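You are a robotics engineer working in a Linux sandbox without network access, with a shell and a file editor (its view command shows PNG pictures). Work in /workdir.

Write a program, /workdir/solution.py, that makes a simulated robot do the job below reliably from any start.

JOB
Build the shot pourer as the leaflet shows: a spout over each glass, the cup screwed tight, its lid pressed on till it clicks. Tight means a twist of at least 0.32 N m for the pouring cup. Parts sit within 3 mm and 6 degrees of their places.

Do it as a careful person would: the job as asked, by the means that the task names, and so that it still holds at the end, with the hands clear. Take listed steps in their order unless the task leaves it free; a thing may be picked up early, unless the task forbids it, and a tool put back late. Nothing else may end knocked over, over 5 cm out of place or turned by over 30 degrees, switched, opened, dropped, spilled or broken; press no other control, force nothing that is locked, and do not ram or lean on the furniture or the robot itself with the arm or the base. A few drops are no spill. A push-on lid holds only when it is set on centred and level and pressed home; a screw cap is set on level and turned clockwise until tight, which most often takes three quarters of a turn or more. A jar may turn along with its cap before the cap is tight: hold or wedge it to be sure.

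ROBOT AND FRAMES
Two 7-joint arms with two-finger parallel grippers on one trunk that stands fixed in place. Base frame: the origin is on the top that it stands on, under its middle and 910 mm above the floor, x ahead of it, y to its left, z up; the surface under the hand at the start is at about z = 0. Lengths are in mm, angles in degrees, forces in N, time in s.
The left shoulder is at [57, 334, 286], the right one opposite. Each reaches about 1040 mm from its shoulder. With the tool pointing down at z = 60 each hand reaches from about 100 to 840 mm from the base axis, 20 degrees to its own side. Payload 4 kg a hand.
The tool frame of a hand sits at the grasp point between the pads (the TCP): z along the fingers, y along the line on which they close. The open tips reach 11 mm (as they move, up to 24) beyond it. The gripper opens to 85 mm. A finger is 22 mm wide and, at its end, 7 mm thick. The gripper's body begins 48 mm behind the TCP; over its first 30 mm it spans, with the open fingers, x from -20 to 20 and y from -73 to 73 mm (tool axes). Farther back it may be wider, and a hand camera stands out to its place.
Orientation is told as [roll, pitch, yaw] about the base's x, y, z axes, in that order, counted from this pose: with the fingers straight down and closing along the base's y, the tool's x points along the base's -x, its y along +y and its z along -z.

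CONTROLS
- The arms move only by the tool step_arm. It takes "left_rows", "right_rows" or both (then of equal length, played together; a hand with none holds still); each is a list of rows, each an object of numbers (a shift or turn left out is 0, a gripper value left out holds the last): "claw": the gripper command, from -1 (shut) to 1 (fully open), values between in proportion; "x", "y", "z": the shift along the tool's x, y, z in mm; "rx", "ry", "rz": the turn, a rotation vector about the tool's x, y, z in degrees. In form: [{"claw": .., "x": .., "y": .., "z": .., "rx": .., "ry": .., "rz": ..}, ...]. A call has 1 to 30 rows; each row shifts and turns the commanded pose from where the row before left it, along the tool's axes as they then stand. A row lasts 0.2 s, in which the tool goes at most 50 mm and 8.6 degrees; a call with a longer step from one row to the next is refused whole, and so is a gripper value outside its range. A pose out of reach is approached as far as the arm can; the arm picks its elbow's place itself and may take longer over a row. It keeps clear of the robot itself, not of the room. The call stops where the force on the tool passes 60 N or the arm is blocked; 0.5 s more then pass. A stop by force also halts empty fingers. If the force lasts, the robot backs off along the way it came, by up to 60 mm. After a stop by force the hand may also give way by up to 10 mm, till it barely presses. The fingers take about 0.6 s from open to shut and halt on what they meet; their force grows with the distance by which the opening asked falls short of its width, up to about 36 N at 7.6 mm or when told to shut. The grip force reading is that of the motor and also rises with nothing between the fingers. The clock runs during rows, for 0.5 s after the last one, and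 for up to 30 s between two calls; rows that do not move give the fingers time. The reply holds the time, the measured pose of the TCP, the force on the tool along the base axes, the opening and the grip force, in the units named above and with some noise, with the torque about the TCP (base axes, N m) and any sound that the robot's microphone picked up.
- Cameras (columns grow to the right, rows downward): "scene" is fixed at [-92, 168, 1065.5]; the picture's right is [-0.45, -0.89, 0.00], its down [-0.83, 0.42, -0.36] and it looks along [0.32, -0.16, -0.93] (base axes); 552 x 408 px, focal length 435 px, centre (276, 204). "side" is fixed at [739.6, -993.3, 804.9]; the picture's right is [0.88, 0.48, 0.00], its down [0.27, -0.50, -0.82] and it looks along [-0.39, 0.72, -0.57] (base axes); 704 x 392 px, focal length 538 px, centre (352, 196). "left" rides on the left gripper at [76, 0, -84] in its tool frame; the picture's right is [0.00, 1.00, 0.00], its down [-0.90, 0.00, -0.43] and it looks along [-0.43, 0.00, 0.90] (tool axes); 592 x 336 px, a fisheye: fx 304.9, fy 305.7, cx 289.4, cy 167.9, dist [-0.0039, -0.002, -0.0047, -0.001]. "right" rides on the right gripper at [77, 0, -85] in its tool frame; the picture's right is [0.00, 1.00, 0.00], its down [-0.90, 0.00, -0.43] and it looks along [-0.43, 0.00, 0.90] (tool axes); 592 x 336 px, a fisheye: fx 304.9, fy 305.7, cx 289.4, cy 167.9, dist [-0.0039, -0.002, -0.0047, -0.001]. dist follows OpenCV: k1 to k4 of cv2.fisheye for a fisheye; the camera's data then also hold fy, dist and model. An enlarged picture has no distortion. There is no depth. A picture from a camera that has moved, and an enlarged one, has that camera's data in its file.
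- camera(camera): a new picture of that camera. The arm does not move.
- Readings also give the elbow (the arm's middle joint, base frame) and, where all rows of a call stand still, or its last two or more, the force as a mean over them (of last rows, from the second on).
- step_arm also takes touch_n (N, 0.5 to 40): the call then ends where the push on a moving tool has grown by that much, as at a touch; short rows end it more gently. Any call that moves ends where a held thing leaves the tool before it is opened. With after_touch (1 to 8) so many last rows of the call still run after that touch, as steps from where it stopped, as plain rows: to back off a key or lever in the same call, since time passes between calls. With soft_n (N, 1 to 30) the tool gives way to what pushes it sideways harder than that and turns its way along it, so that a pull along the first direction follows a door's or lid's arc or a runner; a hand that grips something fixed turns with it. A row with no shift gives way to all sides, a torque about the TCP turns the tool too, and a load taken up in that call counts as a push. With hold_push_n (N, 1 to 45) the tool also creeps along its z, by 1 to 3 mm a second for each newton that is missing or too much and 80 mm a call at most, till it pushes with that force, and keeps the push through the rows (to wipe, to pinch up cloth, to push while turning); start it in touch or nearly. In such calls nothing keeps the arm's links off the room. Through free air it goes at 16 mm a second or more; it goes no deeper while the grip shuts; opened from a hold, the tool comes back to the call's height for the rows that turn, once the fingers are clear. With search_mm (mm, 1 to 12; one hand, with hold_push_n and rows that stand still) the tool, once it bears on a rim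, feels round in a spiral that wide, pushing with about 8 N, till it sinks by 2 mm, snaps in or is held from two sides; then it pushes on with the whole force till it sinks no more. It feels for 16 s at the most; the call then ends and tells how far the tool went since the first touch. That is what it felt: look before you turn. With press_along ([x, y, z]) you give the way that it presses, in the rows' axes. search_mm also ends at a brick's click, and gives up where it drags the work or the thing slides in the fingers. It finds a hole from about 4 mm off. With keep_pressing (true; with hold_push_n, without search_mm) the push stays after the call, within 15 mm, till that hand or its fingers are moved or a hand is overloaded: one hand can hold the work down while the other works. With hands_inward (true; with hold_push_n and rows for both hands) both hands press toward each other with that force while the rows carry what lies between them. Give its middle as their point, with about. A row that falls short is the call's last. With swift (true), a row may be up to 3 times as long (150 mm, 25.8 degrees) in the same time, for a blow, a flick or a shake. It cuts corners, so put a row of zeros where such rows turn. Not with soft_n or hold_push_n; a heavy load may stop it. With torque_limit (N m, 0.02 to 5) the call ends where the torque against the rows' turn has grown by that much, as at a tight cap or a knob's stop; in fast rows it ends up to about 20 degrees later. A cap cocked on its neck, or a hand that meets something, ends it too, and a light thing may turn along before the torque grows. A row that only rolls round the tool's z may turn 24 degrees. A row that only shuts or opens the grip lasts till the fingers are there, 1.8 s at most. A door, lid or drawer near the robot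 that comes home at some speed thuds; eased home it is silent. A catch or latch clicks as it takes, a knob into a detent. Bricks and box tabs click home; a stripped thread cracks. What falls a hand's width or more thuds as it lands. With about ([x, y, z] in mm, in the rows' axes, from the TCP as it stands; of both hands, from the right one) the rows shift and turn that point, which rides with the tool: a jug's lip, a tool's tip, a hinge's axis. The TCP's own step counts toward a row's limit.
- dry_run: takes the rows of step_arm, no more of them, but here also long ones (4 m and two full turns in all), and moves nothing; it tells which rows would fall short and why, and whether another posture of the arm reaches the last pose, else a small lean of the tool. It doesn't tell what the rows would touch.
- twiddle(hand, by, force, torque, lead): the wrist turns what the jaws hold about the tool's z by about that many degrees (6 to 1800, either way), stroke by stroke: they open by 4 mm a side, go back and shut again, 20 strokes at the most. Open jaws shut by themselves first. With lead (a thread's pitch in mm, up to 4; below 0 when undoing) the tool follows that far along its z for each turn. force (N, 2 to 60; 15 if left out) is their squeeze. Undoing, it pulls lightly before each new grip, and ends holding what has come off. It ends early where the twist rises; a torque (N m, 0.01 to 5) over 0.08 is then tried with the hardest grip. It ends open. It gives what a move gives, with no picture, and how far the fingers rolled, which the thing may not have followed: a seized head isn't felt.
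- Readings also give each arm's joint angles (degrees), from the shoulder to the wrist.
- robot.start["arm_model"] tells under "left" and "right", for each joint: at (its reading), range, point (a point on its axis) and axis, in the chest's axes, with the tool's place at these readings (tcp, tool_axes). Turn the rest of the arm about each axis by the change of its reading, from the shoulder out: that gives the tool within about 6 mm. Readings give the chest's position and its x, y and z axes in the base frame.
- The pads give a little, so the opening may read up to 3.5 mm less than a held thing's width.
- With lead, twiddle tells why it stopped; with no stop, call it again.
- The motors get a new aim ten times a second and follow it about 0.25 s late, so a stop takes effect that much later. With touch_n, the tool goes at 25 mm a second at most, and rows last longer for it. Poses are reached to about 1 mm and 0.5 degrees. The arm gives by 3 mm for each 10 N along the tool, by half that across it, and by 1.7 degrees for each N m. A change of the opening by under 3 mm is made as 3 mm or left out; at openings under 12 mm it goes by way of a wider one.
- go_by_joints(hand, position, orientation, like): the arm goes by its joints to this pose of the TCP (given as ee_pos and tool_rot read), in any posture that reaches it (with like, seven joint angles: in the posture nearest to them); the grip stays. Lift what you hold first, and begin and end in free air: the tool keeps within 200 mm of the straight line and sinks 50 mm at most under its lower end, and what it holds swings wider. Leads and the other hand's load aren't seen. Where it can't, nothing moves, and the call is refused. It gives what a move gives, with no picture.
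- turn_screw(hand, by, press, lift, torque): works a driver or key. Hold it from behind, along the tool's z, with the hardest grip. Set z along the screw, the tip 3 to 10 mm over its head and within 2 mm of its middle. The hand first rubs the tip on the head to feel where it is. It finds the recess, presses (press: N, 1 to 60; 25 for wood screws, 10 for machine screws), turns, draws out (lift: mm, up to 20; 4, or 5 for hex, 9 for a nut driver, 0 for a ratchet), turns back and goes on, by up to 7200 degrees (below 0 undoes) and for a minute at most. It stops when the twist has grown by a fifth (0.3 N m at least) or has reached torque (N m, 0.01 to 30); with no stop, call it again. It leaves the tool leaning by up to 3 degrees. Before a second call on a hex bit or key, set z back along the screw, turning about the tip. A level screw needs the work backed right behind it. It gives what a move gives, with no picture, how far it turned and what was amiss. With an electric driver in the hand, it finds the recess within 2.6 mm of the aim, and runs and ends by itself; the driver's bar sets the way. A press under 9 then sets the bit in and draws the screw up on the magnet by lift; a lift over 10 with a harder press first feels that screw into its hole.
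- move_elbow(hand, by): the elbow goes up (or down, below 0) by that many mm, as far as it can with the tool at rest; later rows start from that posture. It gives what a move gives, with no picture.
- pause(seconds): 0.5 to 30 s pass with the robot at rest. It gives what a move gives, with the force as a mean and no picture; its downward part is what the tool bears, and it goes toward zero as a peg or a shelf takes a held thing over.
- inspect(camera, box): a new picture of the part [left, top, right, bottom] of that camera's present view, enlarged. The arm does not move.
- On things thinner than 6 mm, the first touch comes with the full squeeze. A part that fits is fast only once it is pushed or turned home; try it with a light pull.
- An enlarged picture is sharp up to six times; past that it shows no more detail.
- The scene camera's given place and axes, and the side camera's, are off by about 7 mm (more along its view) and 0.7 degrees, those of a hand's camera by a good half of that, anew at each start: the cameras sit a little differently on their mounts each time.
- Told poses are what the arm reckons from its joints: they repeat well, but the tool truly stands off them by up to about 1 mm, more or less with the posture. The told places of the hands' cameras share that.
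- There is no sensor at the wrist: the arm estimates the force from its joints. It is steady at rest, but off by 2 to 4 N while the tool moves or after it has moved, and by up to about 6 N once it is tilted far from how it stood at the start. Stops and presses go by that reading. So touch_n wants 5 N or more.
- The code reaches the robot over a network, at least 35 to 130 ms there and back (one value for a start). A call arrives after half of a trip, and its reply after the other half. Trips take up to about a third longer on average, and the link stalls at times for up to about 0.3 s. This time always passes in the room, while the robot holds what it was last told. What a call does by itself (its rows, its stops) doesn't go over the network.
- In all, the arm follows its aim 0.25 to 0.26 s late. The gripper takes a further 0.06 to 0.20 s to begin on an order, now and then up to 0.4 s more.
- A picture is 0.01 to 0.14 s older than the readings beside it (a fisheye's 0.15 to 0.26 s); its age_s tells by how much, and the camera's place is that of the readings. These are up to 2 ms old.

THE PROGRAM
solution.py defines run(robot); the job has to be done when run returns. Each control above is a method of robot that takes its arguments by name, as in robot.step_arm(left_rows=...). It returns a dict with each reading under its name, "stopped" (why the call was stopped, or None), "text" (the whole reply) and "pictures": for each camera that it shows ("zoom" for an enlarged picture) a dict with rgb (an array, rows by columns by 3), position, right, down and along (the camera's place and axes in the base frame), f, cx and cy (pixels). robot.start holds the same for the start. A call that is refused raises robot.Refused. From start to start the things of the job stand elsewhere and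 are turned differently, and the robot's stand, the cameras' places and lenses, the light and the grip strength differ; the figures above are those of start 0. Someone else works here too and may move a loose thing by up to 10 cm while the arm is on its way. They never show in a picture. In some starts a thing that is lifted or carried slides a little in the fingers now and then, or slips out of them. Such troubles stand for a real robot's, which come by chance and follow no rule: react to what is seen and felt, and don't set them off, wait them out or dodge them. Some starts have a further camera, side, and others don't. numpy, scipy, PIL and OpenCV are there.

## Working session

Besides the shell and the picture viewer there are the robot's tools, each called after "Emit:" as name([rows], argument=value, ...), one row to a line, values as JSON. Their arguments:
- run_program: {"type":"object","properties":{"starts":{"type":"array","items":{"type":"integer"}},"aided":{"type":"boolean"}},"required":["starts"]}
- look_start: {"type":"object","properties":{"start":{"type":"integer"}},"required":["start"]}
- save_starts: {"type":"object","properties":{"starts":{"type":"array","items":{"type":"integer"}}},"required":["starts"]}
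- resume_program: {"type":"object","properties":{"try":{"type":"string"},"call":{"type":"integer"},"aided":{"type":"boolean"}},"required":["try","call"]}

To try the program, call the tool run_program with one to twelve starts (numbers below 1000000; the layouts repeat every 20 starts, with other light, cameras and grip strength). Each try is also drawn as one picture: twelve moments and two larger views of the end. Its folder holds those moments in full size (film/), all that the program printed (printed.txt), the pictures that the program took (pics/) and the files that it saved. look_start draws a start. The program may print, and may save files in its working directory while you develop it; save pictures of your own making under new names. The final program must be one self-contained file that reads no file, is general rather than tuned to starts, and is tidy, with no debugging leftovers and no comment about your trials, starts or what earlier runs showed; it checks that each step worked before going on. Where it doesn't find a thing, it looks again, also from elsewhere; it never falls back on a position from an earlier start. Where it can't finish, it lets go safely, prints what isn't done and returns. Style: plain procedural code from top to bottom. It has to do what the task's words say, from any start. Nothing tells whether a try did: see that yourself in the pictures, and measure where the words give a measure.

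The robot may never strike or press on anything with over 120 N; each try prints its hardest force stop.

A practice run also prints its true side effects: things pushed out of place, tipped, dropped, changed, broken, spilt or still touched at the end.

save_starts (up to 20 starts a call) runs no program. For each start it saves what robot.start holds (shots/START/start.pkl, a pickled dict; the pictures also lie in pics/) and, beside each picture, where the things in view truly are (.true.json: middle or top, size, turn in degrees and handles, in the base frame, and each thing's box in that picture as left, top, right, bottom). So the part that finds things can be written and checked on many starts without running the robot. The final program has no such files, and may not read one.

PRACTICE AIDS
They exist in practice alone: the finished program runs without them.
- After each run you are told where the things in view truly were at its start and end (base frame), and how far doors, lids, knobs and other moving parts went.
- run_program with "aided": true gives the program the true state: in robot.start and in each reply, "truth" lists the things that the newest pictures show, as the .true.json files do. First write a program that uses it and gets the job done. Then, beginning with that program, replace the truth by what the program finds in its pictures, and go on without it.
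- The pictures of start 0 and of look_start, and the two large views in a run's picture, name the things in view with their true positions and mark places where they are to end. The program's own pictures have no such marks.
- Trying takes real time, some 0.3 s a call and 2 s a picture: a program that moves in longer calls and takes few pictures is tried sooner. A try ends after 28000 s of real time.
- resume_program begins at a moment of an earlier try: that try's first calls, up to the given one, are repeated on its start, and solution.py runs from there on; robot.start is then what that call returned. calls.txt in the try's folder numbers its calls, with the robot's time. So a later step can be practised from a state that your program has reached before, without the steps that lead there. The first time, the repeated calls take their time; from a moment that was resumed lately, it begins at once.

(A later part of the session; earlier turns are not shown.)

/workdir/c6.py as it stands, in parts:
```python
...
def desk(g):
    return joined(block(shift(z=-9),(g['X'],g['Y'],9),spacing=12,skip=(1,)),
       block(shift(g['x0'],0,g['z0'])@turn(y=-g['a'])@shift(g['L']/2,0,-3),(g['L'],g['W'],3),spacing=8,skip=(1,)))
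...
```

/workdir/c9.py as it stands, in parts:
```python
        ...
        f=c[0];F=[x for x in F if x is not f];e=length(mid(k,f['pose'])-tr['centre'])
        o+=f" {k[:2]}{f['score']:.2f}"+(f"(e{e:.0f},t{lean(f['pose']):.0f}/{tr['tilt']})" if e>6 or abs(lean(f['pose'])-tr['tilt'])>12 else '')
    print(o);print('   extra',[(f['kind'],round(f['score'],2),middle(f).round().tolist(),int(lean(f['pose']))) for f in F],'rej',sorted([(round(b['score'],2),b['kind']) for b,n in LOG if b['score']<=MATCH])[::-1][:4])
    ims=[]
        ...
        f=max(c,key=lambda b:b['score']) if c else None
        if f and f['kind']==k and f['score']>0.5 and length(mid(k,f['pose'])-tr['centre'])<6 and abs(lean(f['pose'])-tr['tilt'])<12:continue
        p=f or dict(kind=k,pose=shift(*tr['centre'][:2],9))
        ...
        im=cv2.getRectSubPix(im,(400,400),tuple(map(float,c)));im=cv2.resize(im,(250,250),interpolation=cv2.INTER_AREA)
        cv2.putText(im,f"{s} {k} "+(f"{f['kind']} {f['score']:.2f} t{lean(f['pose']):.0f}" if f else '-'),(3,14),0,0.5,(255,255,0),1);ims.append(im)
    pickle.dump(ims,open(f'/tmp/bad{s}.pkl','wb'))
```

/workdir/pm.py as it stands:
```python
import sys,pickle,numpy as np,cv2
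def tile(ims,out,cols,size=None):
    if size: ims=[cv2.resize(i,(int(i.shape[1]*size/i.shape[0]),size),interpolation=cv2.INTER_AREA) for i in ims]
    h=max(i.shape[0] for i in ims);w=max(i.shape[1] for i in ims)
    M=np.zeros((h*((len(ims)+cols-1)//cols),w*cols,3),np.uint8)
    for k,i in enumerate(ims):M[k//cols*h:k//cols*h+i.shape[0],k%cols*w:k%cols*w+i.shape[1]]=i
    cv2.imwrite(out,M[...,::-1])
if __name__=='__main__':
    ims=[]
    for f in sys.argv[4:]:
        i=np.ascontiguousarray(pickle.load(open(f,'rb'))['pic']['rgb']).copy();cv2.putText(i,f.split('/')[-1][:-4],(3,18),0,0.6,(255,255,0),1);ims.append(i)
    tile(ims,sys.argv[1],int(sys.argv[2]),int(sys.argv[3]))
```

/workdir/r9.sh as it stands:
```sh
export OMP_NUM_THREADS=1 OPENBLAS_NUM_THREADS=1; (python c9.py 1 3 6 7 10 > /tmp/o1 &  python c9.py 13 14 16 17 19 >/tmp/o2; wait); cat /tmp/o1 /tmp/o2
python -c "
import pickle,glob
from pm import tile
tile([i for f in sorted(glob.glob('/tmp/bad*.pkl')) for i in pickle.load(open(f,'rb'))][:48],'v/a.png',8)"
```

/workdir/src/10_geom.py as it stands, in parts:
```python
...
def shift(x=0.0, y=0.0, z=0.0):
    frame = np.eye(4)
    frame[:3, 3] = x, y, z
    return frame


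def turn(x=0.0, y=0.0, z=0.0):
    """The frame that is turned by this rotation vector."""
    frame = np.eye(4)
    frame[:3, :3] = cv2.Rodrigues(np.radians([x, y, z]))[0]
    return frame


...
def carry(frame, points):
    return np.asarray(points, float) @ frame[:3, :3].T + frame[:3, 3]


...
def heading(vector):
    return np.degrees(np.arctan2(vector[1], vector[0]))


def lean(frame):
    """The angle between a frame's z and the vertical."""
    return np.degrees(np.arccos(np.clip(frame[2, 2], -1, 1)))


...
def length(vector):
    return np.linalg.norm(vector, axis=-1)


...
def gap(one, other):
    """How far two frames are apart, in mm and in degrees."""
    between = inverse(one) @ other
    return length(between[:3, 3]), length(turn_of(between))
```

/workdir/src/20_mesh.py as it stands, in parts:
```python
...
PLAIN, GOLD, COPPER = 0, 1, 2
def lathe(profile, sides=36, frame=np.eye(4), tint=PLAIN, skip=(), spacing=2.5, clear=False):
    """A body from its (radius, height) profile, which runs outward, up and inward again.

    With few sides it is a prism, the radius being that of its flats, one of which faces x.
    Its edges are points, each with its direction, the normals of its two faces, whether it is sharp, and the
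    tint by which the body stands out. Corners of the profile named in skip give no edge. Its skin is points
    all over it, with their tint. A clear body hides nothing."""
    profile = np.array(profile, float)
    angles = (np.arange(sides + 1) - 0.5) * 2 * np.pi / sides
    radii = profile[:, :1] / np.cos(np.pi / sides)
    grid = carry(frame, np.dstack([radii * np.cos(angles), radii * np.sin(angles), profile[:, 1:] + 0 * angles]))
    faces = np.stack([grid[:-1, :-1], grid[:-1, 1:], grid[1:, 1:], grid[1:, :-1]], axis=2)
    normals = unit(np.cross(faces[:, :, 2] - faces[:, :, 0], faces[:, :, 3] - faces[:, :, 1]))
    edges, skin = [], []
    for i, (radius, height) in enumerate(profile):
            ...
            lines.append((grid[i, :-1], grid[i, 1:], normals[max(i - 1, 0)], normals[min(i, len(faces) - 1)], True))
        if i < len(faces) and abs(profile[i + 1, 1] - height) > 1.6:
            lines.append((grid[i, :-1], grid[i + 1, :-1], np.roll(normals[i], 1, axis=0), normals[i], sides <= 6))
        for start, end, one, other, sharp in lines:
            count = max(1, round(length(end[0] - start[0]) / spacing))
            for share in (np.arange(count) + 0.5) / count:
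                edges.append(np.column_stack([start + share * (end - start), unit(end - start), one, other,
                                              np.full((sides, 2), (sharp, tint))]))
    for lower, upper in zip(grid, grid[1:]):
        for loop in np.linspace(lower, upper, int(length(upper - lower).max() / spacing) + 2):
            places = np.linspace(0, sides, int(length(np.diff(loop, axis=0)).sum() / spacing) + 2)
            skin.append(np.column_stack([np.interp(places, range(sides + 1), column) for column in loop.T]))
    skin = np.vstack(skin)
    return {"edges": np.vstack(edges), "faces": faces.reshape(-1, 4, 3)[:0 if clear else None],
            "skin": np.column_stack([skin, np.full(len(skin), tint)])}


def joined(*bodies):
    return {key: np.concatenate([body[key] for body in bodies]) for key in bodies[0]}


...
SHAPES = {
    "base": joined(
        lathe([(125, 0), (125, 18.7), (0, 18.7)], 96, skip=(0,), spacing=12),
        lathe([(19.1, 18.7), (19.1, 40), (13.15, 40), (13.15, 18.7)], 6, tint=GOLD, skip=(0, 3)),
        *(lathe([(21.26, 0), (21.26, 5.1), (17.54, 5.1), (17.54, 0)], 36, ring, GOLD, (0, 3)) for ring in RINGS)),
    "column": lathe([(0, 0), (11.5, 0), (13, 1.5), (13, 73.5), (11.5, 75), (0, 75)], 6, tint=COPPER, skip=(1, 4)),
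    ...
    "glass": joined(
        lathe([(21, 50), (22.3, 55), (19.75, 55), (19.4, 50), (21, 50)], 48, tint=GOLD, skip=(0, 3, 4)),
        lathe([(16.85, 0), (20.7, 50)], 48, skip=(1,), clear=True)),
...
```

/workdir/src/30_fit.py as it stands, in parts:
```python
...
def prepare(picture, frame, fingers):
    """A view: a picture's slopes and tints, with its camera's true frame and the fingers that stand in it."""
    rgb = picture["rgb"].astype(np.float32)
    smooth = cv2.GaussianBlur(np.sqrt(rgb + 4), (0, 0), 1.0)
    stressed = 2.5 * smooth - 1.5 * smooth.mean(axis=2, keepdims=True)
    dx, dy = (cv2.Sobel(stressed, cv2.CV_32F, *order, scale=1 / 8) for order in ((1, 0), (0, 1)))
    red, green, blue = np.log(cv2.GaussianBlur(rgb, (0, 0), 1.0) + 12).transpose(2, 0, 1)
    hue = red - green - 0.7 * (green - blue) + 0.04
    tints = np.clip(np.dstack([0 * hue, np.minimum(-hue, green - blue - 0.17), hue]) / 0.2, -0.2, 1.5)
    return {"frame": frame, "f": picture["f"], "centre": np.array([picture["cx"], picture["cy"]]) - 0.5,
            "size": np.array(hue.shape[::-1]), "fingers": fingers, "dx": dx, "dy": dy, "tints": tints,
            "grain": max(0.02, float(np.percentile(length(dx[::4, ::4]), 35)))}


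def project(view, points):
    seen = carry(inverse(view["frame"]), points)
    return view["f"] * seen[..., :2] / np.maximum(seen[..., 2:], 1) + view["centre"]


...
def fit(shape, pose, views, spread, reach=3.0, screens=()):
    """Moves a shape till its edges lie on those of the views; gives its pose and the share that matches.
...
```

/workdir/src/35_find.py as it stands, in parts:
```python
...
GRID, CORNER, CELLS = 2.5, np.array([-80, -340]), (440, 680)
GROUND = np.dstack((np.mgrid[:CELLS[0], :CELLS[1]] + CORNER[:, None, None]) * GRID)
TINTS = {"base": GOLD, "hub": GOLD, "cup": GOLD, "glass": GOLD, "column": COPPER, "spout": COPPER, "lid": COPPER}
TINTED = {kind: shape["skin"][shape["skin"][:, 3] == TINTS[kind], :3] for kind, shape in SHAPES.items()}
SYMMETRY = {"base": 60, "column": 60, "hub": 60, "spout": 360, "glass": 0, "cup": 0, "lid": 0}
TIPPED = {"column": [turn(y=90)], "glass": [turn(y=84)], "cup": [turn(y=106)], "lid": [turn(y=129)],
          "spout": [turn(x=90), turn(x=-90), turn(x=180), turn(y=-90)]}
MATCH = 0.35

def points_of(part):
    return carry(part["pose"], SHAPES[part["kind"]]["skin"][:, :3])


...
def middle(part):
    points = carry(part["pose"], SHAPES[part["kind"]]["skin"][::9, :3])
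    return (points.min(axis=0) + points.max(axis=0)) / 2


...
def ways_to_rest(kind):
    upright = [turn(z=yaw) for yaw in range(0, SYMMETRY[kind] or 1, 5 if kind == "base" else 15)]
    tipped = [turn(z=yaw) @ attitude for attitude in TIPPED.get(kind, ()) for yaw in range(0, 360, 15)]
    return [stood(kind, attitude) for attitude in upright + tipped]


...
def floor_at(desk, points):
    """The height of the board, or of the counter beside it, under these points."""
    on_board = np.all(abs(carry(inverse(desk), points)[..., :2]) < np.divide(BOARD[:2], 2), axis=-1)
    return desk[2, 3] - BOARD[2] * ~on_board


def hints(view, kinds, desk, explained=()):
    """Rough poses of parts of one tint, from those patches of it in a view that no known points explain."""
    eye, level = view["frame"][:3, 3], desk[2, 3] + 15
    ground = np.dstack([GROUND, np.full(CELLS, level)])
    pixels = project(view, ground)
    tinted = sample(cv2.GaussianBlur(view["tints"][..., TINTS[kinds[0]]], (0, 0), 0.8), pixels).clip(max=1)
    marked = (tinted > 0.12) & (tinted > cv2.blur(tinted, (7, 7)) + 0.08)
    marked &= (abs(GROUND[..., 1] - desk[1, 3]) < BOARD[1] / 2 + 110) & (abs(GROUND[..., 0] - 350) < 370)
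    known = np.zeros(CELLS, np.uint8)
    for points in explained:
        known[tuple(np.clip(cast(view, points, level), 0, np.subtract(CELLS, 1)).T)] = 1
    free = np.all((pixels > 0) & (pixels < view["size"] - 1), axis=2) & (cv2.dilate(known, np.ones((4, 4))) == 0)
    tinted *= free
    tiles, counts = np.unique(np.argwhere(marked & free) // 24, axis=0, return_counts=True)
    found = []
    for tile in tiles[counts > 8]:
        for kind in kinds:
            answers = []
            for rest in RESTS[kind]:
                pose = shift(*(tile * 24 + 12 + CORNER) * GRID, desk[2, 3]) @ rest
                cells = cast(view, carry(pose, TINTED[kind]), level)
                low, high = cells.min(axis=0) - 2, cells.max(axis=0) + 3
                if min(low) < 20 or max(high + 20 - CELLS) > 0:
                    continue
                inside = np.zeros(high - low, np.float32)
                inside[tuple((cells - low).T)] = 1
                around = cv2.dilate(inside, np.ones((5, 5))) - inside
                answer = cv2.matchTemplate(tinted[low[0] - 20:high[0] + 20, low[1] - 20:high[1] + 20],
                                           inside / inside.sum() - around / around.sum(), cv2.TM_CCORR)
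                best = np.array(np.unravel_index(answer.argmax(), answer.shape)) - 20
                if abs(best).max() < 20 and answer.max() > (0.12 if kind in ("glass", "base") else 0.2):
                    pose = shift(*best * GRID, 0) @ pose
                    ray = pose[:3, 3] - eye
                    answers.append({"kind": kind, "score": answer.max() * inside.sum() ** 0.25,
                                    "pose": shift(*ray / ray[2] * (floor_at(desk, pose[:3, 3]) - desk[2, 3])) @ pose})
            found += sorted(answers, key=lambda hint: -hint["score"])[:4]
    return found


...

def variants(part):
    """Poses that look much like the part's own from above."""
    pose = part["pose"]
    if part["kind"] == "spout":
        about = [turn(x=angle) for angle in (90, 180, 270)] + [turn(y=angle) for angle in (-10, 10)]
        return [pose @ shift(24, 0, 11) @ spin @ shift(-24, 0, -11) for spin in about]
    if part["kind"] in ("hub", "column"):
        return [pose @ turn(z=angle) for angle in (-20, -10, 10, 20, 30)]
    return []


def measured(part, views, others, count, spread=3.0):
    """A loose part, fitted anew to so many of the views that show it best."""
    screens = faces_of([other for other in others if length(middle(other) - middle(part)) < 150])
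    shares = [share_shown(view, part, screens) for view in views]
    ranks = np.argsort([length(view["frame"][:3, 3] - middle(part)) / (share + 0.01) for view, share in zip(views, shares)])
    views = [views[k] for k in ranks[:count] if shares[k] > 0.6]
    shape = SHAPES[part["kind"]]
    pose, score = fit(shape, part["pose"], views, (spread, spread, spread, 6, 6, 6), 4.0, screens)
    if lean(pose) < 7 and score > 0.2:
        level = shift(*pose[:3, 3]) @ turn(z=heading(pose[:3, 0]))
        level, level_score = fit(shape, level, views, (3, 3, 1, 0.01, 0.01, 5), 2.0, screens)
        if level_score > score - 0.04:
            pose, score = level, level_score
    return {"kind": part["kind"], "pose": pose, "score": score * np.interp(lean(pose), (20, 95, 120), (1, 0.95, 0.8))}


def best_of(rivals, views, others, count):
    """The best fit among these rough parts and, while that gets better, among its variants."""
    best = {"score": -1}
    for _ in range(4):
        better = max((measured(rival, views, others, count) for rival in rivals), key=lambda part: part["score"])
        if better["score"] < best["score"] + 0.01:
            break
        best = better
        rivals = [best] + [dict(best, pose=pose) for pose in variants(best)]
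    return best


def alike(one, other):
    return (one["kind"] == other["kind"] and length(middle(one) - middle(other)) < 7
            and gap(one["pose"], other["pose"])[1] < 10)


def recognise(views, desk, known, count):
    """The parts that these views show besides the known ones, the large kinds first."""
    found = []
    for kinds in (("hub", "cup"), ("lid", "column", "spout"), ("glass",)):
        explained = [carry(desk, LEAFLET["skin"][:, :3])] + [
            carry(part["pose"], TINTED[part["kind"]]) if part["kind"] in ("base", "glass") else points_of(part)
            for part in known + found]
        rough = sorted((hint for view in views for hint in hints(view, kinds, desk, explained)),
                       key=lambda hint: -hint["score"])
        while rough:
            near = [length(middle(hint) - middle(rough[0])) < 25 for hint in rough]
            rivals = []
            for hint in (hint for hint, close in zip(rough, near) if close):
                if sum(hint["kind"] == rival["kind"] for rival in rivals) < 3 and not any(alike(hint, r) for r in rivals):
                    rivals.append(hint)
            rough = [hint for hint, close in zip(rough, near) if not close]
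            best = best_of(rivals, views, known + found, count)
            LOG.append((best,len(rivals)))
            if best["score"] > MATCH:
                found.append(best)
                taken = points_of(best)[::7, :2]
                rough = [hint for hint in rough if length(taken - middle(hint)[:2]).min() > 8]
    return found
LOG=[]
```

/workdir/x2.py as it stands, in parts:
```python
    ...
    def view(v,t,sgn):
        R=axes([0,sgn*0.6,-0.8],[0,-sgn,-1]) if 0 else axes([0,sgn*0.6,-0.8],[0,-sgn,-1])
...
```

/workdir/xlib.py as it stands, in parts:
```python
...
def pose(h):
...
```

View /workdir/v/a.png

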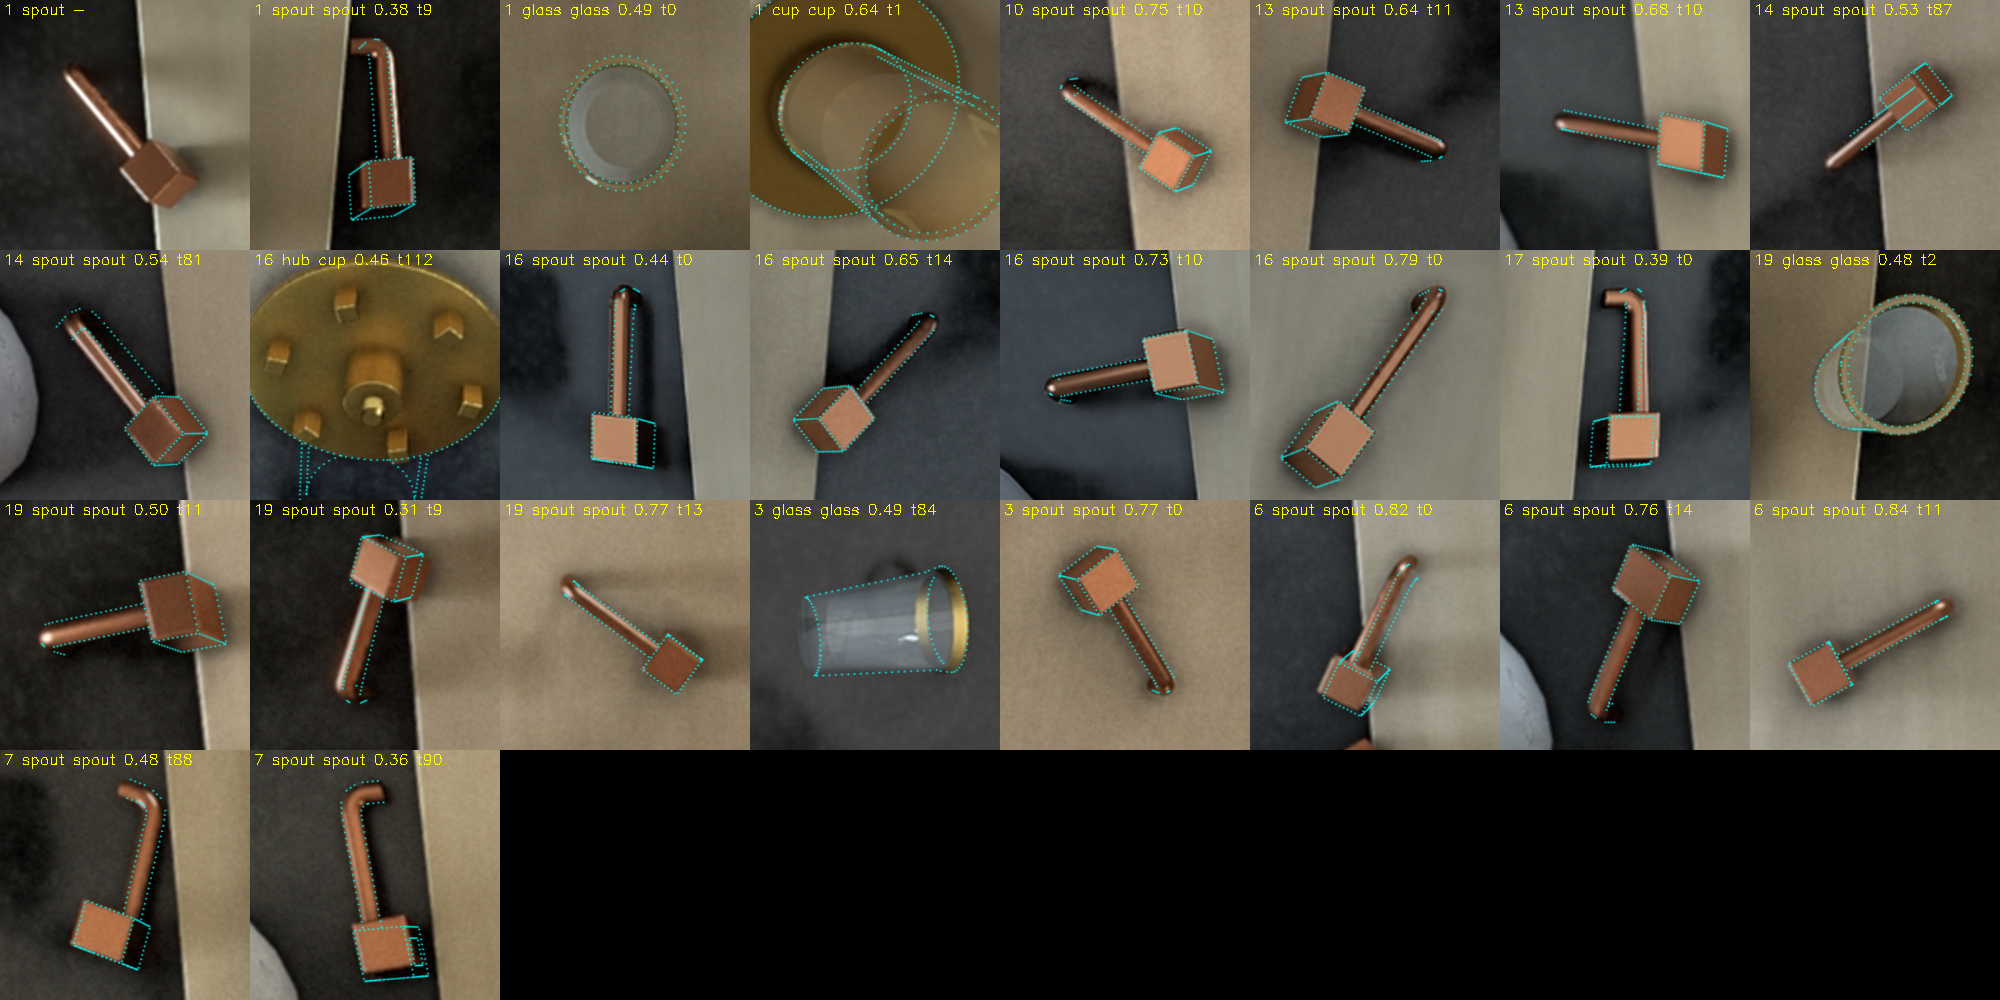

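```bash
cd /workdir && python - <<'E'
s=open('src/20_mesh.py').read()
a=s.index("    for lower, upper in zip(grid, grid[1:]):");b=s.index("def joined")
s=s[:a]+'''    for lower, upper, facing in zip(grid, grid[1:], normals):
        for loop in np.linspace(lower, upper, int(length(upper - lower).max() / spacing) + 2):
            places = np.linspace(0, sides, int(length(np.diff(loop, axis=0)).sum() / spacing) + 1, endpoint=False)
            skin.append(np.column_stack([*(np.interp(places, range(sides + 1), column) for column in loop.T),
                                         facing[places.astype(int)], np.full(len(places), tint)]))
    return {"edges": np.vstack(edges), "faces": faces.reshape(-1, 4, 3)[:0 if clear else None], "skin": np.vstack(skin)}


'''+s[b:]
s=s.replace("all over it, with their tint.","all over it, with their normals and tint.")
open('src/20_mesh.py','w').write(s)
s=open('src/35_find.py').read()
s=s.replace('''shape["skin"][shape["skin"][:, 3] == TINTS[kind], :3]''','''shape["skin"][shape["skin"][:, 6] == TINTS[kind]]''')
s=s.replace("turn(x=180), turn(y=-90)]}","turn(x=180)], \"hub\": [turn(y=18)]}")
s=s.replace('''carry(part["pose"], TINTED[part["kind"]])''','''carry(part["pose"], TINTED[part["kind"]][:, :3])''')
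s=s.replace("carry(pose, TINTED[kind]), level)","carry(pose, TINTED[kind][:, :3]), level)")
s=s.replace('''                inside[tuple((cells - low).T)] = 1
                around = cv2.dilate(inside, np.ones((5, 5))) - inside
''','''                inside[tuple((cells - low).T)] = 0.2
                inside[tuple((cells - low)[TINTED[kind][:, 3:6] @ pose[2, :3] > 0.5].T)] = 1
                around = (cv2.dilate(inside, np.ones((5, 5))) > 0).astype(np.float32) - (inside > 0)
''')
s=s.replace('''    tipped = [turn(z=yaw) @ attitude for attitude in TIPPED.get(kind, ()) for yaw in range(0, 360, 15)]''','''    yaws = range(0, 360, 45 if kind in ("hub", "cup", "lid") else 15)
    tipped = [turn(z=yaw) @ attitude for attitude in TIPPED.get(kind, ()) for yaw in yaws]''')
s=s.replace("(20, 95, 120), (1, 0.95, 0.8)","(20, 95, 105), (1, 0.95, 0.7)")
s=s.replace('''                    ray = pose[:3, 3] - eye
                    answers.append({"kind": kind, "score": answer.max() * inside.sum() ** 0.25,
                                    "pose": shift(*ray / ray[2] * (floor_at(desk, pose[:3, 3]) - desk[2, 3])) @ pose})
            found += sorted(answers, key=lambda hint: -hint["score"])[:4]''','''                    answers.append({"kind": kind, "pose": pose, "score": answer.max() * inside.sum() ** 0.25})
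            found += [grounded(hint, view, desk) for hint in sorted(answers, key=lambda hint: -hint["score"])[:4]]''')
s=s.replace('''                    pose = shift(*best * GRID, 0) @ pose
                    answers.append({"kind": kind, "pose": pose, "score"''','''                    answers.append({"kind": kind, "pose": shift(*best * GRID, 0) @ pose,
                                    "score"''')
s=s.replace("    eye, level = view[\"frame\"][:3, 3], desk[2, 3] + 15\n    ground = np.dstack([GROUND, np.full(CELLS, level)])\n    pixels = project(view, ground)","    level = desk[2, 3] + 15\n    pixels = project(view, np.dstack([GROUND, np.full(CELLS, level)]))")
s=s.replace('''def hints(''','''def grounded(part, view, desk):
    """A part, slid along its line of sight till it rests on the board or the counter."""
    points, ray = points_of(part), part["pose"][:3, 3] - view["frame"][:3, 3]
    height = np.percentile(points[:, 2] - floor_at(desk, points), 2)
    return dict(part, pose=shift(*-height * ray / ray[2]) @ part["pose"])


def hints(''')
s=s.replace("def measured(part, views, others, count, spread=3.0):","def measured(part, views, others, count):").replace("(spread, spread, spread, 6, 6, 6)","(3, 3, 3, 6, 6, 6) if count > 1 else (1.5, 1.5, 1.5, 4, 4, 4)")
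open('src/35_find.py','w').write(s)
s=open('c9.py').read().replace("round(f['score'],2),middle","round(float(f['score']),2),middle").replace("round(b['score'],2)","round(float(b['score']),2)").replace("[::-1][:4]","[::-1][:2]")
open('c9.py','w').write(s)
E
sh r9.sh
```

```text
1: desk [442.11  70.05] 0.68 t=24 n=169
 MISSING column[485.0, 247.0, 47.0] hu0.67 gl0.71 sp0.69 gl0.60 sp0.42 gl0.60 MISSING spout[150.0, 24.0, 7.0] gl0.48 sp0.71 gl0.75 sp0.82 gl0.61 sp0.82 cu0.55
   extra [('lid', 0.77, [432.0, -364.0, 26.0], 1), ('spout', 0.35, [312.0, -287.0, 19.0], 0)] rej [(0.33, 'glass'), (0.26, 'column')]
3: desk [442.9  -30.25] 0.76 t=24 n=178
 co0.68 hu0.76 gl0.83 sp0.60 gl0.44 sp0.65 gl0.91 sp0.48 gl0.93 sp0.67 gl0.92 sp0.82 gl0.92 sp0.77(e10,t0/0) cu0.76
   extra [('lid', 0.49, [303.0, -291.0, 26.0], 0), ('lid', 0.43, [545.0, -617.0, 22.0], 122)] rej [(0.34, 'spout'), (0.32, 'column')]
6: desk [441.72  19.74] 0.54 t=19 n=166
 co0.62 hu0.65 gl0.84 sp0.70 gl0.71 sp0.61(e8,t7/14) gl0.79 sp0.80(e7,t10/0) gl0.78 sp0.67 gl0.72 sp0.77 gl0.81 sp0.76 cu0.65
   extra [('lid', 0.67, [482.0, -374.0, 26.0], 0)] rej [(0.32, 'spout'), (0.18, 'spout')]
7: desk [442.42 -30.47] 0.67 t=17 n=155
 co0.71 hu0.73 gl0.86 sp0.48 gl0.62 sp0.67 gl0.86 sp0.78 gl0.84 sp0.42 gl0.84 sp0.74 gl0.80 sp0.74 cu0.68
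   extra [('lid', 0.66, [462.0, -389.0, 26.0], 0), ('spout', 0.39, [336.0, -415.0, 20.0], 87), ('spout', 0.38, [159.0, -57.0, 15.0], 10)] rej [(0.23, 'spout'), (0.19, 'glass')]
10: desk [442.28 -80.45] 0.63 t=20 n=175
 co0.81 hu0.76 gl0.92 sp0.79 gl0.91 sp0.60 gl0.96 sp0.64 gl0.89 sp0.67 gl0.90 sp0.66 gl0.89 sp0.68 cu0.74
   extra [('lid', 0.64, [440.0, -511.0, 26.0], 0), ('spout', 0.4, [285.0, -304.0, 19.0], 0)] rej [(0.35, 'spout'), (0.35, 'spout')]
13: desk [441.19  70.31] 0.56 t=22 n=159
 co0.71 hu0.61 gl0.91 sp0.61 gl0.88 sp0.55 gl0.90 sp0.71 gl0.93 sp0.58 gl0.90 sp0.66(e3,t15/0) gl0.90 sp0.72 cu0.67
   extra [('lid', 0.65, [354.0, -341.0, 28.0], 0)] rej [(0.25, 'spout'), (0.22, 'spout')]
14: desk [441.65 -79.31] 0.64 t=27 n=167
 co0.42 hu0.72 gl0.84 sp0.52 gl0.50 sp0.84 gl0.90 MISSING spout[148.0, -328.0, 15.0] gl0.83 sp0.84 gl0.84 sp0.78 gl0.83 sp0.82 cu0.74
   extra [('lid', 0.59, [342.0, -479.0, 26.0], 0)] rej [(0.35, 'spout'), (0.3, 'spout')]
16: desk [441.91  70.22] 0.73 t=17 n=167
 co0.72 hu0.60 gl0.88 sp0.40 gl0.82 sp0.61 gl0.96 sp0.69 gl0.90 sp0.75 gl0.93 sp0.79(e10,t0/0) gl0.90 sp0.81 cu0.79
   extra [('lid', 0.71, [508.0, -325.0, 26.0], 1), ('spout', 0.46, [510.0, -238.0, 19.0], 0)] rej [(0.34, 'spout'), (0.27, 'hub')]
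17: desk [441.73  19.78] 0.75 t=12 n=141
 co0.88 hu0.67 gl0.56 sp0.77(e9,t0/0) gl0.91 sp0.66 gl0.91 sp0.39(e3,t0/90) gl0.93 sp0.68 gl0.98 sp0.66 gl0.93 sp0.69 cu0.65
   extra [('lid', 0.55, [417.0, -375.0, 27.0], 0), ('column', 0.37, [155.0, -125.0, 23.0], 89)] rej [(0.23, 'column'), (0.18, 'glass')]
19: desk [441.63  69.53] 0.53 t=21 n=167
 co0.50(e7,t9/0) hu0.72 gl0.49 sp0.50 gl0.66 MISSING spout[152.0, -86.0, 15.0] gl0.63 sp0.71 gl0.60 sp0.76 gl0.65 sp0.64 gl0.64 sp0.58 cu0.59
   extra [('lid', 0.77, [506.0, -273.0, 26.0], 0), ('spout', 0.35, [277.0, -364.0, 21.0], 85)] rej [(0.28, 'spout'), (0.21, 'column')]
```

```bash
cd /workdir && python - <<'E'
s=open('src/35_find.py').read()
s=s.replace('''def variants(part):''','''def tint_match(view, part):
    """How well a part's tinted skin covers a patch of its tint in a view, and is covered by it: 0 to 1."""
    skin = TINTED[part["kind"]]
    points = carry(part["pose"], skin[:, :3])
    pixels = project(view, points).round().astype(int)
    inside = np.all((pixels >= 0) & (pixels < view["size"]), axis=1)
    lit = inside & (skin[:, 3:6] @ part["pose"][2, :3] > 0.5)
    if not lit.any():
        return 0.0
    blank = np.ones(view["size"][::-1], np.uint8)
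    blank[pixels[inside, 1], pixels[inside, 0]] = 0
    away = cv2.distanceTransform(blank, cv2.DIST_L2, 3) * length(points[0] - view["frame"][:3, 3]) / view["f"]
    tints = view["tints"][..., TINTS[part["kind"]]]
    own = tints[pixels[lit, 1], pixels[lit, 0]]
    ground, tint = np.median(tints[(away > 3) & (away < 12)]), np.percentile(own, 75)
    limit = ground + max(0.35 * (tint - ground), 0.1)
    return np.mean(own > limit) * np.sum((tints > limit) & (away < 2)) / (1 + np.sum((tints > limit) & (away < 12)))


def variants(part):''')
s=s.replace('''    return {"kind": part["kind"], "pose": pose, "score": score * np.interp(lean(pose), (20, 95, 105), (1, 0.95, 0.7))}''','''    part = {"kind": part["kind"], "pose": pose}
    tint = max((tint_match(view, part) for view in views), default=0)
    return dict(part, score=(score + tint) / 2 * np.interp(lean(pose), (20, 95, 105), (1, 0.97, 0.8)),dbg=(round(score,2),round(float(tint),2)))''')
s=s.replace("MATCH = 0.35","MATCH = 0.45")
s=s.replace('''            if best["score"] > MATCH:
                found.append(best)
                taken = points_of(best)[::7, :2]
                rough = [hint for hint in rough if length(taken - middle(hint)[:2]).min() > 8]
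    return found''','''            if best["score"] > MATCH and all(best["score"] > part["score"] for part in found if overlap(best, part)):
                found = [part for part in found if not overlap(best, part)] + [best]
    return found''')
s=s.replace('''def recognise(''','''def overlap(one, other):
    """Whether two parts, seen from above, claim the same ground."""
    cells = [set(map(tuple, (points_of(part)[:, :2] // 4).tolist())) for part in (one, other)]
    return len(cells[0] & cells[1]) > 0.2 * min(map(len, cells))


def recognise(''')
open('src/35_find.py','w').write(s)
s=open('c9.py').read().replace('''o+=f" {k[:2]}{f['score']:.2f}"''','''o+=f" {k[:2]}{f['score']*100:.0f}"''').replace("f['score']>0.5 and","f['score']>0.6 and").replace('''{f['score']:.2f} t{lean''','''{f['dbg']} t{lean''').replace('''f"{s} {k} "''','''f"{s} "''')
open('c9.py','w').write(s)
E
sh r9.sh
```

```text
1: desk [442.11  70.05] 0.68 t=21 n=208
 co59 hu82 gl83 sp82 gl76 sp55 gl74 MISSING spout[150.0, 24.0, 7.0] gl63 sp85 gl86 sp91 gl73 sp90 cu54
   extra [('column', 0.47, [157.0, 21.0, 19.0], 91), ('lid', 0.78, [432.0, -364.0, 26.0], 1)] rej [(0.35, 'column'), (0.34, 'glass')]
3: desk [442.9  -30.25] 0.76 t=34 n=251
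 co81 hu88 gl90 sp75 gl48 sp82 gl96 sp70 gl96 sp81 gl96 sp91 gl96 sp88(e10,t0/0) cu81
   extra [('lid', 0.65, [303.0, -291.0, 26.0], 0), ('column', 0.53, [725.0, -624.0, 15.0], 87)] rej [(0.45, 'spout'), (0.4, 'lid')]
6: desk [441.72  19.74] 0.54 t=21 n=212
 co78 hu81 gl87 sp84 gl81 sp77(e8,t7/14) gl88 sp89(e6,t0/0) gl88 sp81 gl82 sp88 gl87 sp88 cu72
   extra [('lid', 0.73, [482.0, -374.0, 26.0], 0)] rej [(0.44, 'spout'), (0.42, 'column')]
7: desk [442.42 -30.47] 0.67 t=19 n=220
 co82 hu86 gl92 sp64 gl57 sp82 gl93 sp89 gl91 sp67 gl91 sp86 gl89 sp86 cu70
   extra [('lid', 0.72, [462.0, -389.0, 26.0], 0)] rej [(0.42, 'column'), (0.41, 'hub')]
10: desk [442.28 -80.45] 0.63 t=28 n=232
 co86 hu88 gl96 sp89 gl95 sp79 gl97 sp81 gl95 sp83 gl95 sp83 gl95 sp84 cu79
   extra [('lid', 0.71, [440.0, -511.0, 26.0], 0)] rej [(0.38, 'spout'), (0.36, 'spout')]
13: desk [441.19  70.31] 0.56 t=26 n=208
 co81 hu80 gl95 sp80 gl94 sp74 gl95 sp86 gl96 sp79 gl95 sp78(e3,t15/0) gl94 sp85 cu79
   extra [('lid', 0.71, [355.0, -341.0, 27.0], 0)] rej [(0.43, 'spout'), (0.4, 'spout')]
14: desk [441.65 -79.31] 0.64 t=28 n=210
 co67 hu86 gl92 sp70 gl50 sp92 gl95 sp47(e5,t0/14) gl91 sp92 gl91 sp89 gl91 sp91 cu75
   extra [('lid', 0.7, [342.0, -479.0, 26.0], 0)] rej [(0.44, 'spout'), (0.42, 'hub')]
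16: desk [441.91  70.22] 0.73 t=19 n=198
 co82 hu78 gl93 sp67 gl89 sp78 gl98 sp84 gl94 sp87 gl95 sp89 gl94 sp90 MISSING cup[450.0, -155.0, 57.0]
   extra [('hub', 0.52, [453.0, -152.0, 32.0], 16), ('lid', 0.75, [508.0, -325.0, 26.0], 1)] rej [(0.45, 'spout'), (0.42, 'column')]
17: desk [441.73  19.78] 0.75 t=15 n=183
 co91 hu83 gl72 sp88(e9,t0/0) gl94 sp81 gl94 sp66 gl95 sp82 gl99 sp82 gl94 sp84 cu70
   extra [('lid', 0.67, [417.0, -375.0, 27.0], 0)] rej [(0.42, 'hub'), (0.41, 'column')]
19: desk [441.63  69.53] 0.53 t=29 n=215
 co67(e7,t9/0) hu84 gl58 sp72 gl81 MISSING spout[152.0, -86.0, 15.0] gl78 sp84 gl71 sp87 gl81 sp81 gl79 sp73 cu63
   extra [('lid', 0.76, [506.0, -273.0, 26.0], 0)] rej [(0.43, 'spout'), (0.41, 'column')]
```

View /workdir/v/a.png

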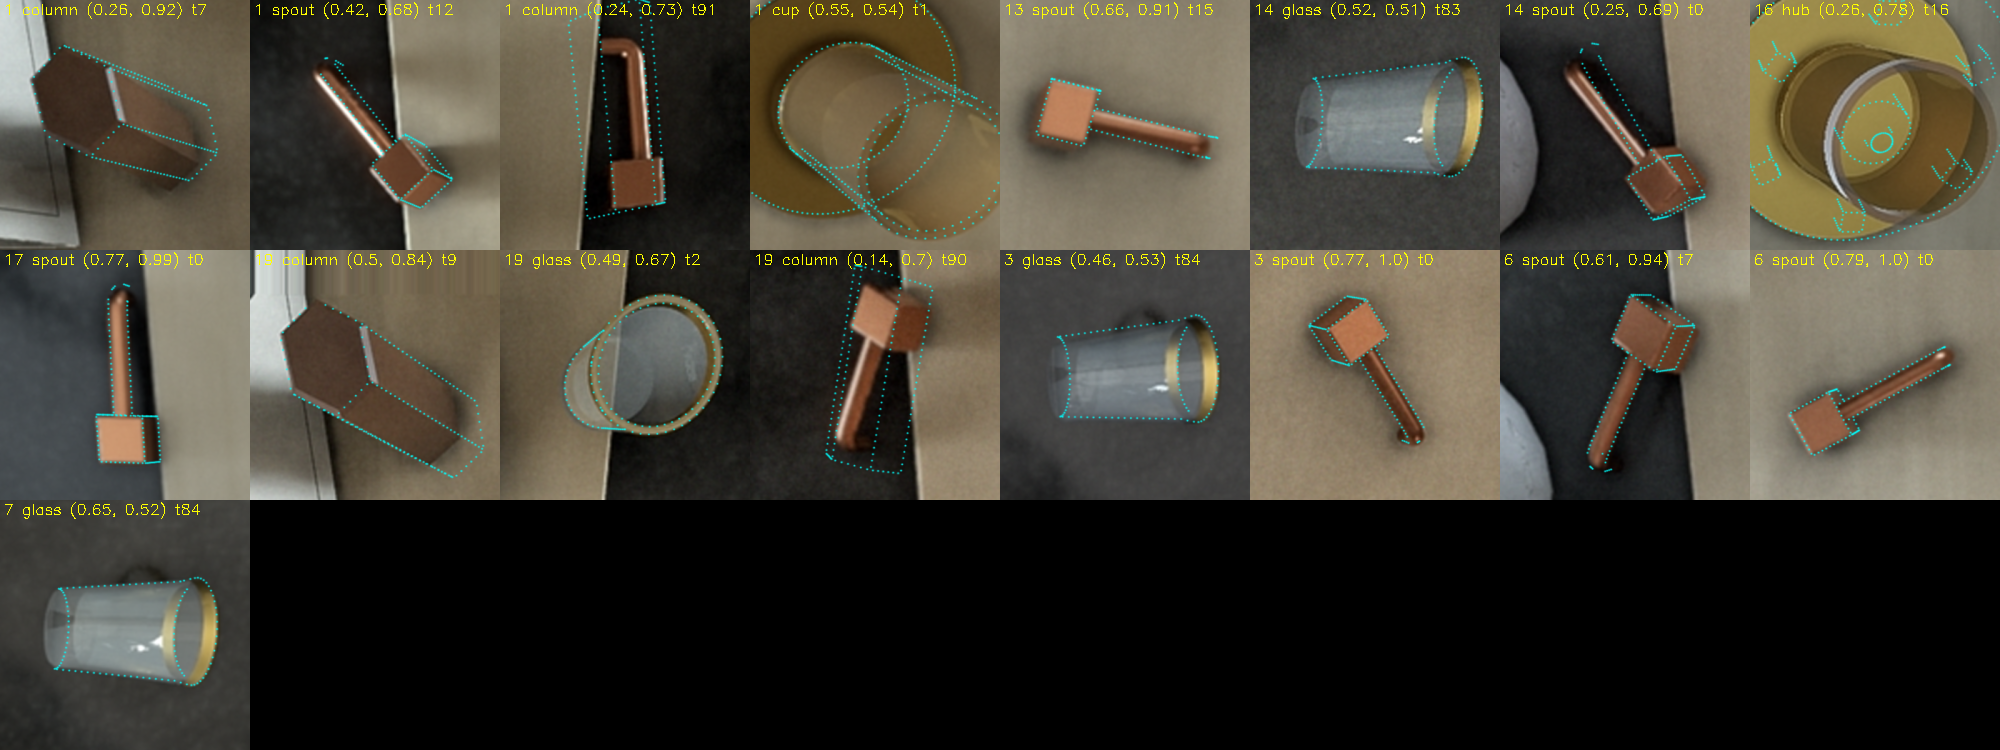

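```bash
cd /workdir && python - <<'E'
s=open('src/20_mesh.py').read()
s=s.replace("48, tint=GOLD, skip=(0, 3, 4)),","48, tint=GOLD, skip=(3, 4)),")
open('src/20_mesh.py','w').write(s)
s=open('src/30_fit.py').read()
s=s.replace("(0, 0), 1.0) + 12)","(0, 0), 1.0) + 22)").replace("green - blue - 0.17), hue]) / 0.2","green - blue - 0.14), hue]) / 0.18").replace("(green - blue) + 0.04","(green - blue) + 0.035")
open('src/30_fit.py','w').write(s)
s=open('src/35_find.py').read()
a=s.index("    shape = SHAPES[part[\"kind\"]]\n    pose, score = fit");b=s.index("def best_of")
s=s[:a]+'''    shape, near = SHAPES[part["kind"]], 3 if count > 1 else 1.5
    pose, score = fit(shape, part["pose"], views, (near, near, near, 2 * near, 2 * near, 6), 4.0, screens)
    for first in (part["pose"], pose):
        if lean(first) < 7:
            level = shift(*first[:3, 3]) @ turn(z=heading(first[:3, 0]))
            level, level_score = fit(shape, level, views, (3, 3, near / 2, 0.01, 0.01, 6), 4.0, screens)
            if level_score > score - (0.04 if lean(pose) > 0.5 else 0):
                pose, score = level, level_score
    part = {"kind": part["kind"], "pose": pose}
    tint = max((tint_match(view, part) for view in views), default=0)
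    return dict(part, score=np.sqrt(score * tint) * likelihood(pose),dbg=(round(score,2),round(float(tint),2)))


'''+s[b:]
s=s.replace('''def grounded(''','''def likelihood(pose):
    """Parts lie on their side less often than they stand, and seldom upside down."""
    return np.interp(lean(pose), (20, 95, 105), (1, 0.97, 0.8))


def grounded(''').replace('''answer.max() * inside.sum() ** 0.25})''','''answer.max() * inside.sum() ** 0.25 * likelihood(pose)})''')
s=s.replace("MATCH = 0.45","COUNTS = {\"column\": 1, \"hub\": 1, \"glass\": 6, \"spout\": 6, \"cup\": 1, \"lid\": 1}\nMATCH = 0.42")
s=s.replace('''                if sum(hint["kind"] == rival["kind"] for rival in rivals) < 3 and not any(alike(hint, r) for r in rivals):
                    rivals.append(hint)
''','''                sure = [part for part in known + found if part["kind"] == hint["kind"] and part["score"] > 0.6]
                same = [rival for rival in rivals if rival["kind"] == hint["kind"]]
                if len(sure) < COUNTS[hint["kind"]] and len(same) < 4 and not any(alike(hint, rival) for rival in same):
                    rivals.append(hint)
''').replace('''    return (one["kind"] == other["kind"] and length(middle(one) - middle(other)) < 7
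            and gap(one["pose"], other["pose"])[1] < 10)''','''    return length(middle(one) - middle(other)) < 5 and gap(one["pose"], other["pose"])[1] < 10''')
s=s.replace('''    best = {"score": -1}
    for _ in range(4):
        better = max((measured(rival, views, others, count) for rival in rivals), key=lambda part: part["score"])
''','''    best = {"score": -1}
    for _ in range(4):
        better = max((measured(rival, views, others, count) for rival in rivals), key=lambda part: part["score"], default=best)
''').replace("            LOG.append((best,len(rivals)))","            if rivals:LOG.append((best,len(rivals)))")
s=s.replace("for hint in sorted(answers, key=lambda hint: -hint[\"score\"])[:4]]","for hint in sorted(answers, key=lambda hint: -hint[\"score\"])[:5]]")
open('src/35_find.py','w').write(s)
E
sh r9.sh
```

```text
1: desk [442.11  70.05] 0.68 t=28 n=206
 co82 hu80 gl77 sp83 gl75 sp50 gl73 sp54(e3,t0/90) gl63 sp84 gl86 sp90 gl70 sp89 cu54
   extra [('lid', 0.78, [432.0, -364.0, 26.0], 1)] rej [(0.36, 'spout'), (0.32, 'spout')]
3: desk [442.9  -30.25] 0.76 t=19 n=156
 co81 hu86 gl93 sp76 gl54 sp80 gl96 sp68 gl96 sp80 gl96 sp90 gl95 sp85 cu78
   extra [('lid', 0.63, [303.0, -291.0, 26.0], 0)] rej [(0.31, 'column'), (0.25, 'glass')]
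6: desk [441.72  19.74] 0.54 t=17 n=118
 co78 hu80 gl87 sp83 gl81 sp76(e7,t8/14) gl89 sp89(e6,t0/0) gl87 sp82 gl81 sp87 gl87 sp87 cu71
   extra [('lid', 0.73, [482.0, -374.0, 26.0], 0)] rej [(0.28, 'column')]
7: desk [442.42 -30.47] 0.67 t=25 n=179
 co83 hu84 gl93 sp64 gl61 sp81 gl93 sp88 gl91 sp53 gl89 sp86 gl88 sp87 cu69
   extra [('lid', 0.73, [462.0, -389.0, 26.0], 0)] rej [(0.36, 'spout'), (0.34, 'spout')]
10: desk [442.28 -80.45] 0.63 t=17 n=117
 co83 hu76 gl96 sp86 gl96 sp78 gl98 sp81 gl95 sp82 gl95 sp81 gl93 sp82 cu76
   extra [('lid', 0.71, [440.0, -511.0, 26.0], 0)] rej []
13: desk [441.19  70.31] 0.56 t=17 n=128
 co82 hu77 gl96 sp76 gl94 sp72 gl96 sp83 gl96 sp72 gl95 sp81 gl94 sp83 cu76
   extra [('lid', 0.71, [355.0, -341.0, 27.0], 0)] rej [(0.32, 'column'), (0.24, 'column')]
14: desk [441.65 -79.31] 0.64 t=23 n=187
 co74 hu85 gl92 sp78 gl55 sp92 gl95 sp55 gl90 sp92 gl92 sp88 gl90 sp90 cu75
   extra [('lid', 0.69, [342.0, -479.0, 26.0], 0)] rej [(0.41, 'spout'), (0.25, 'spout')]
16: desk [441.91  70.22] 0.73 t=16 n=126
 co82 hu75 gl94 sp65 gl87 sp71 gl98 sp83 gl95 sp84 gl97 sp86 gl94 sp90 cu84
   extra [('lid', 0.75, [508.0, -325.0, 26.0], 1)] rej [(0.3, 'column'), (0.18, 'column')]
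17: desk [441.73  19.78] 0.75 t=12 n=120
 co91 hu81 gl86 sp88(e10,t0/0) gl96 sp81 gl96 sp60 gl97 sp82 gl99 sp82 gl94 sp83 cu70
   extra [('lid', 0.66, [417.0, -375.0, 26.0], 0)] rej [(0.25, 'cup')]
19: desk [441.63  69.53] 0.53 t=29 n=191
 co82 hu84 gl62 sp72 gl85 sp48(e5,t0/19) gl77 sp83 gl70 sp81 gl81 sp80 gl77 sp67 cu63
   extra [('lid', 0.77, [506.0, -273.0, 26.0], 0)] rej [(0.42, 'spout'), (0.4, 'spout')]
```

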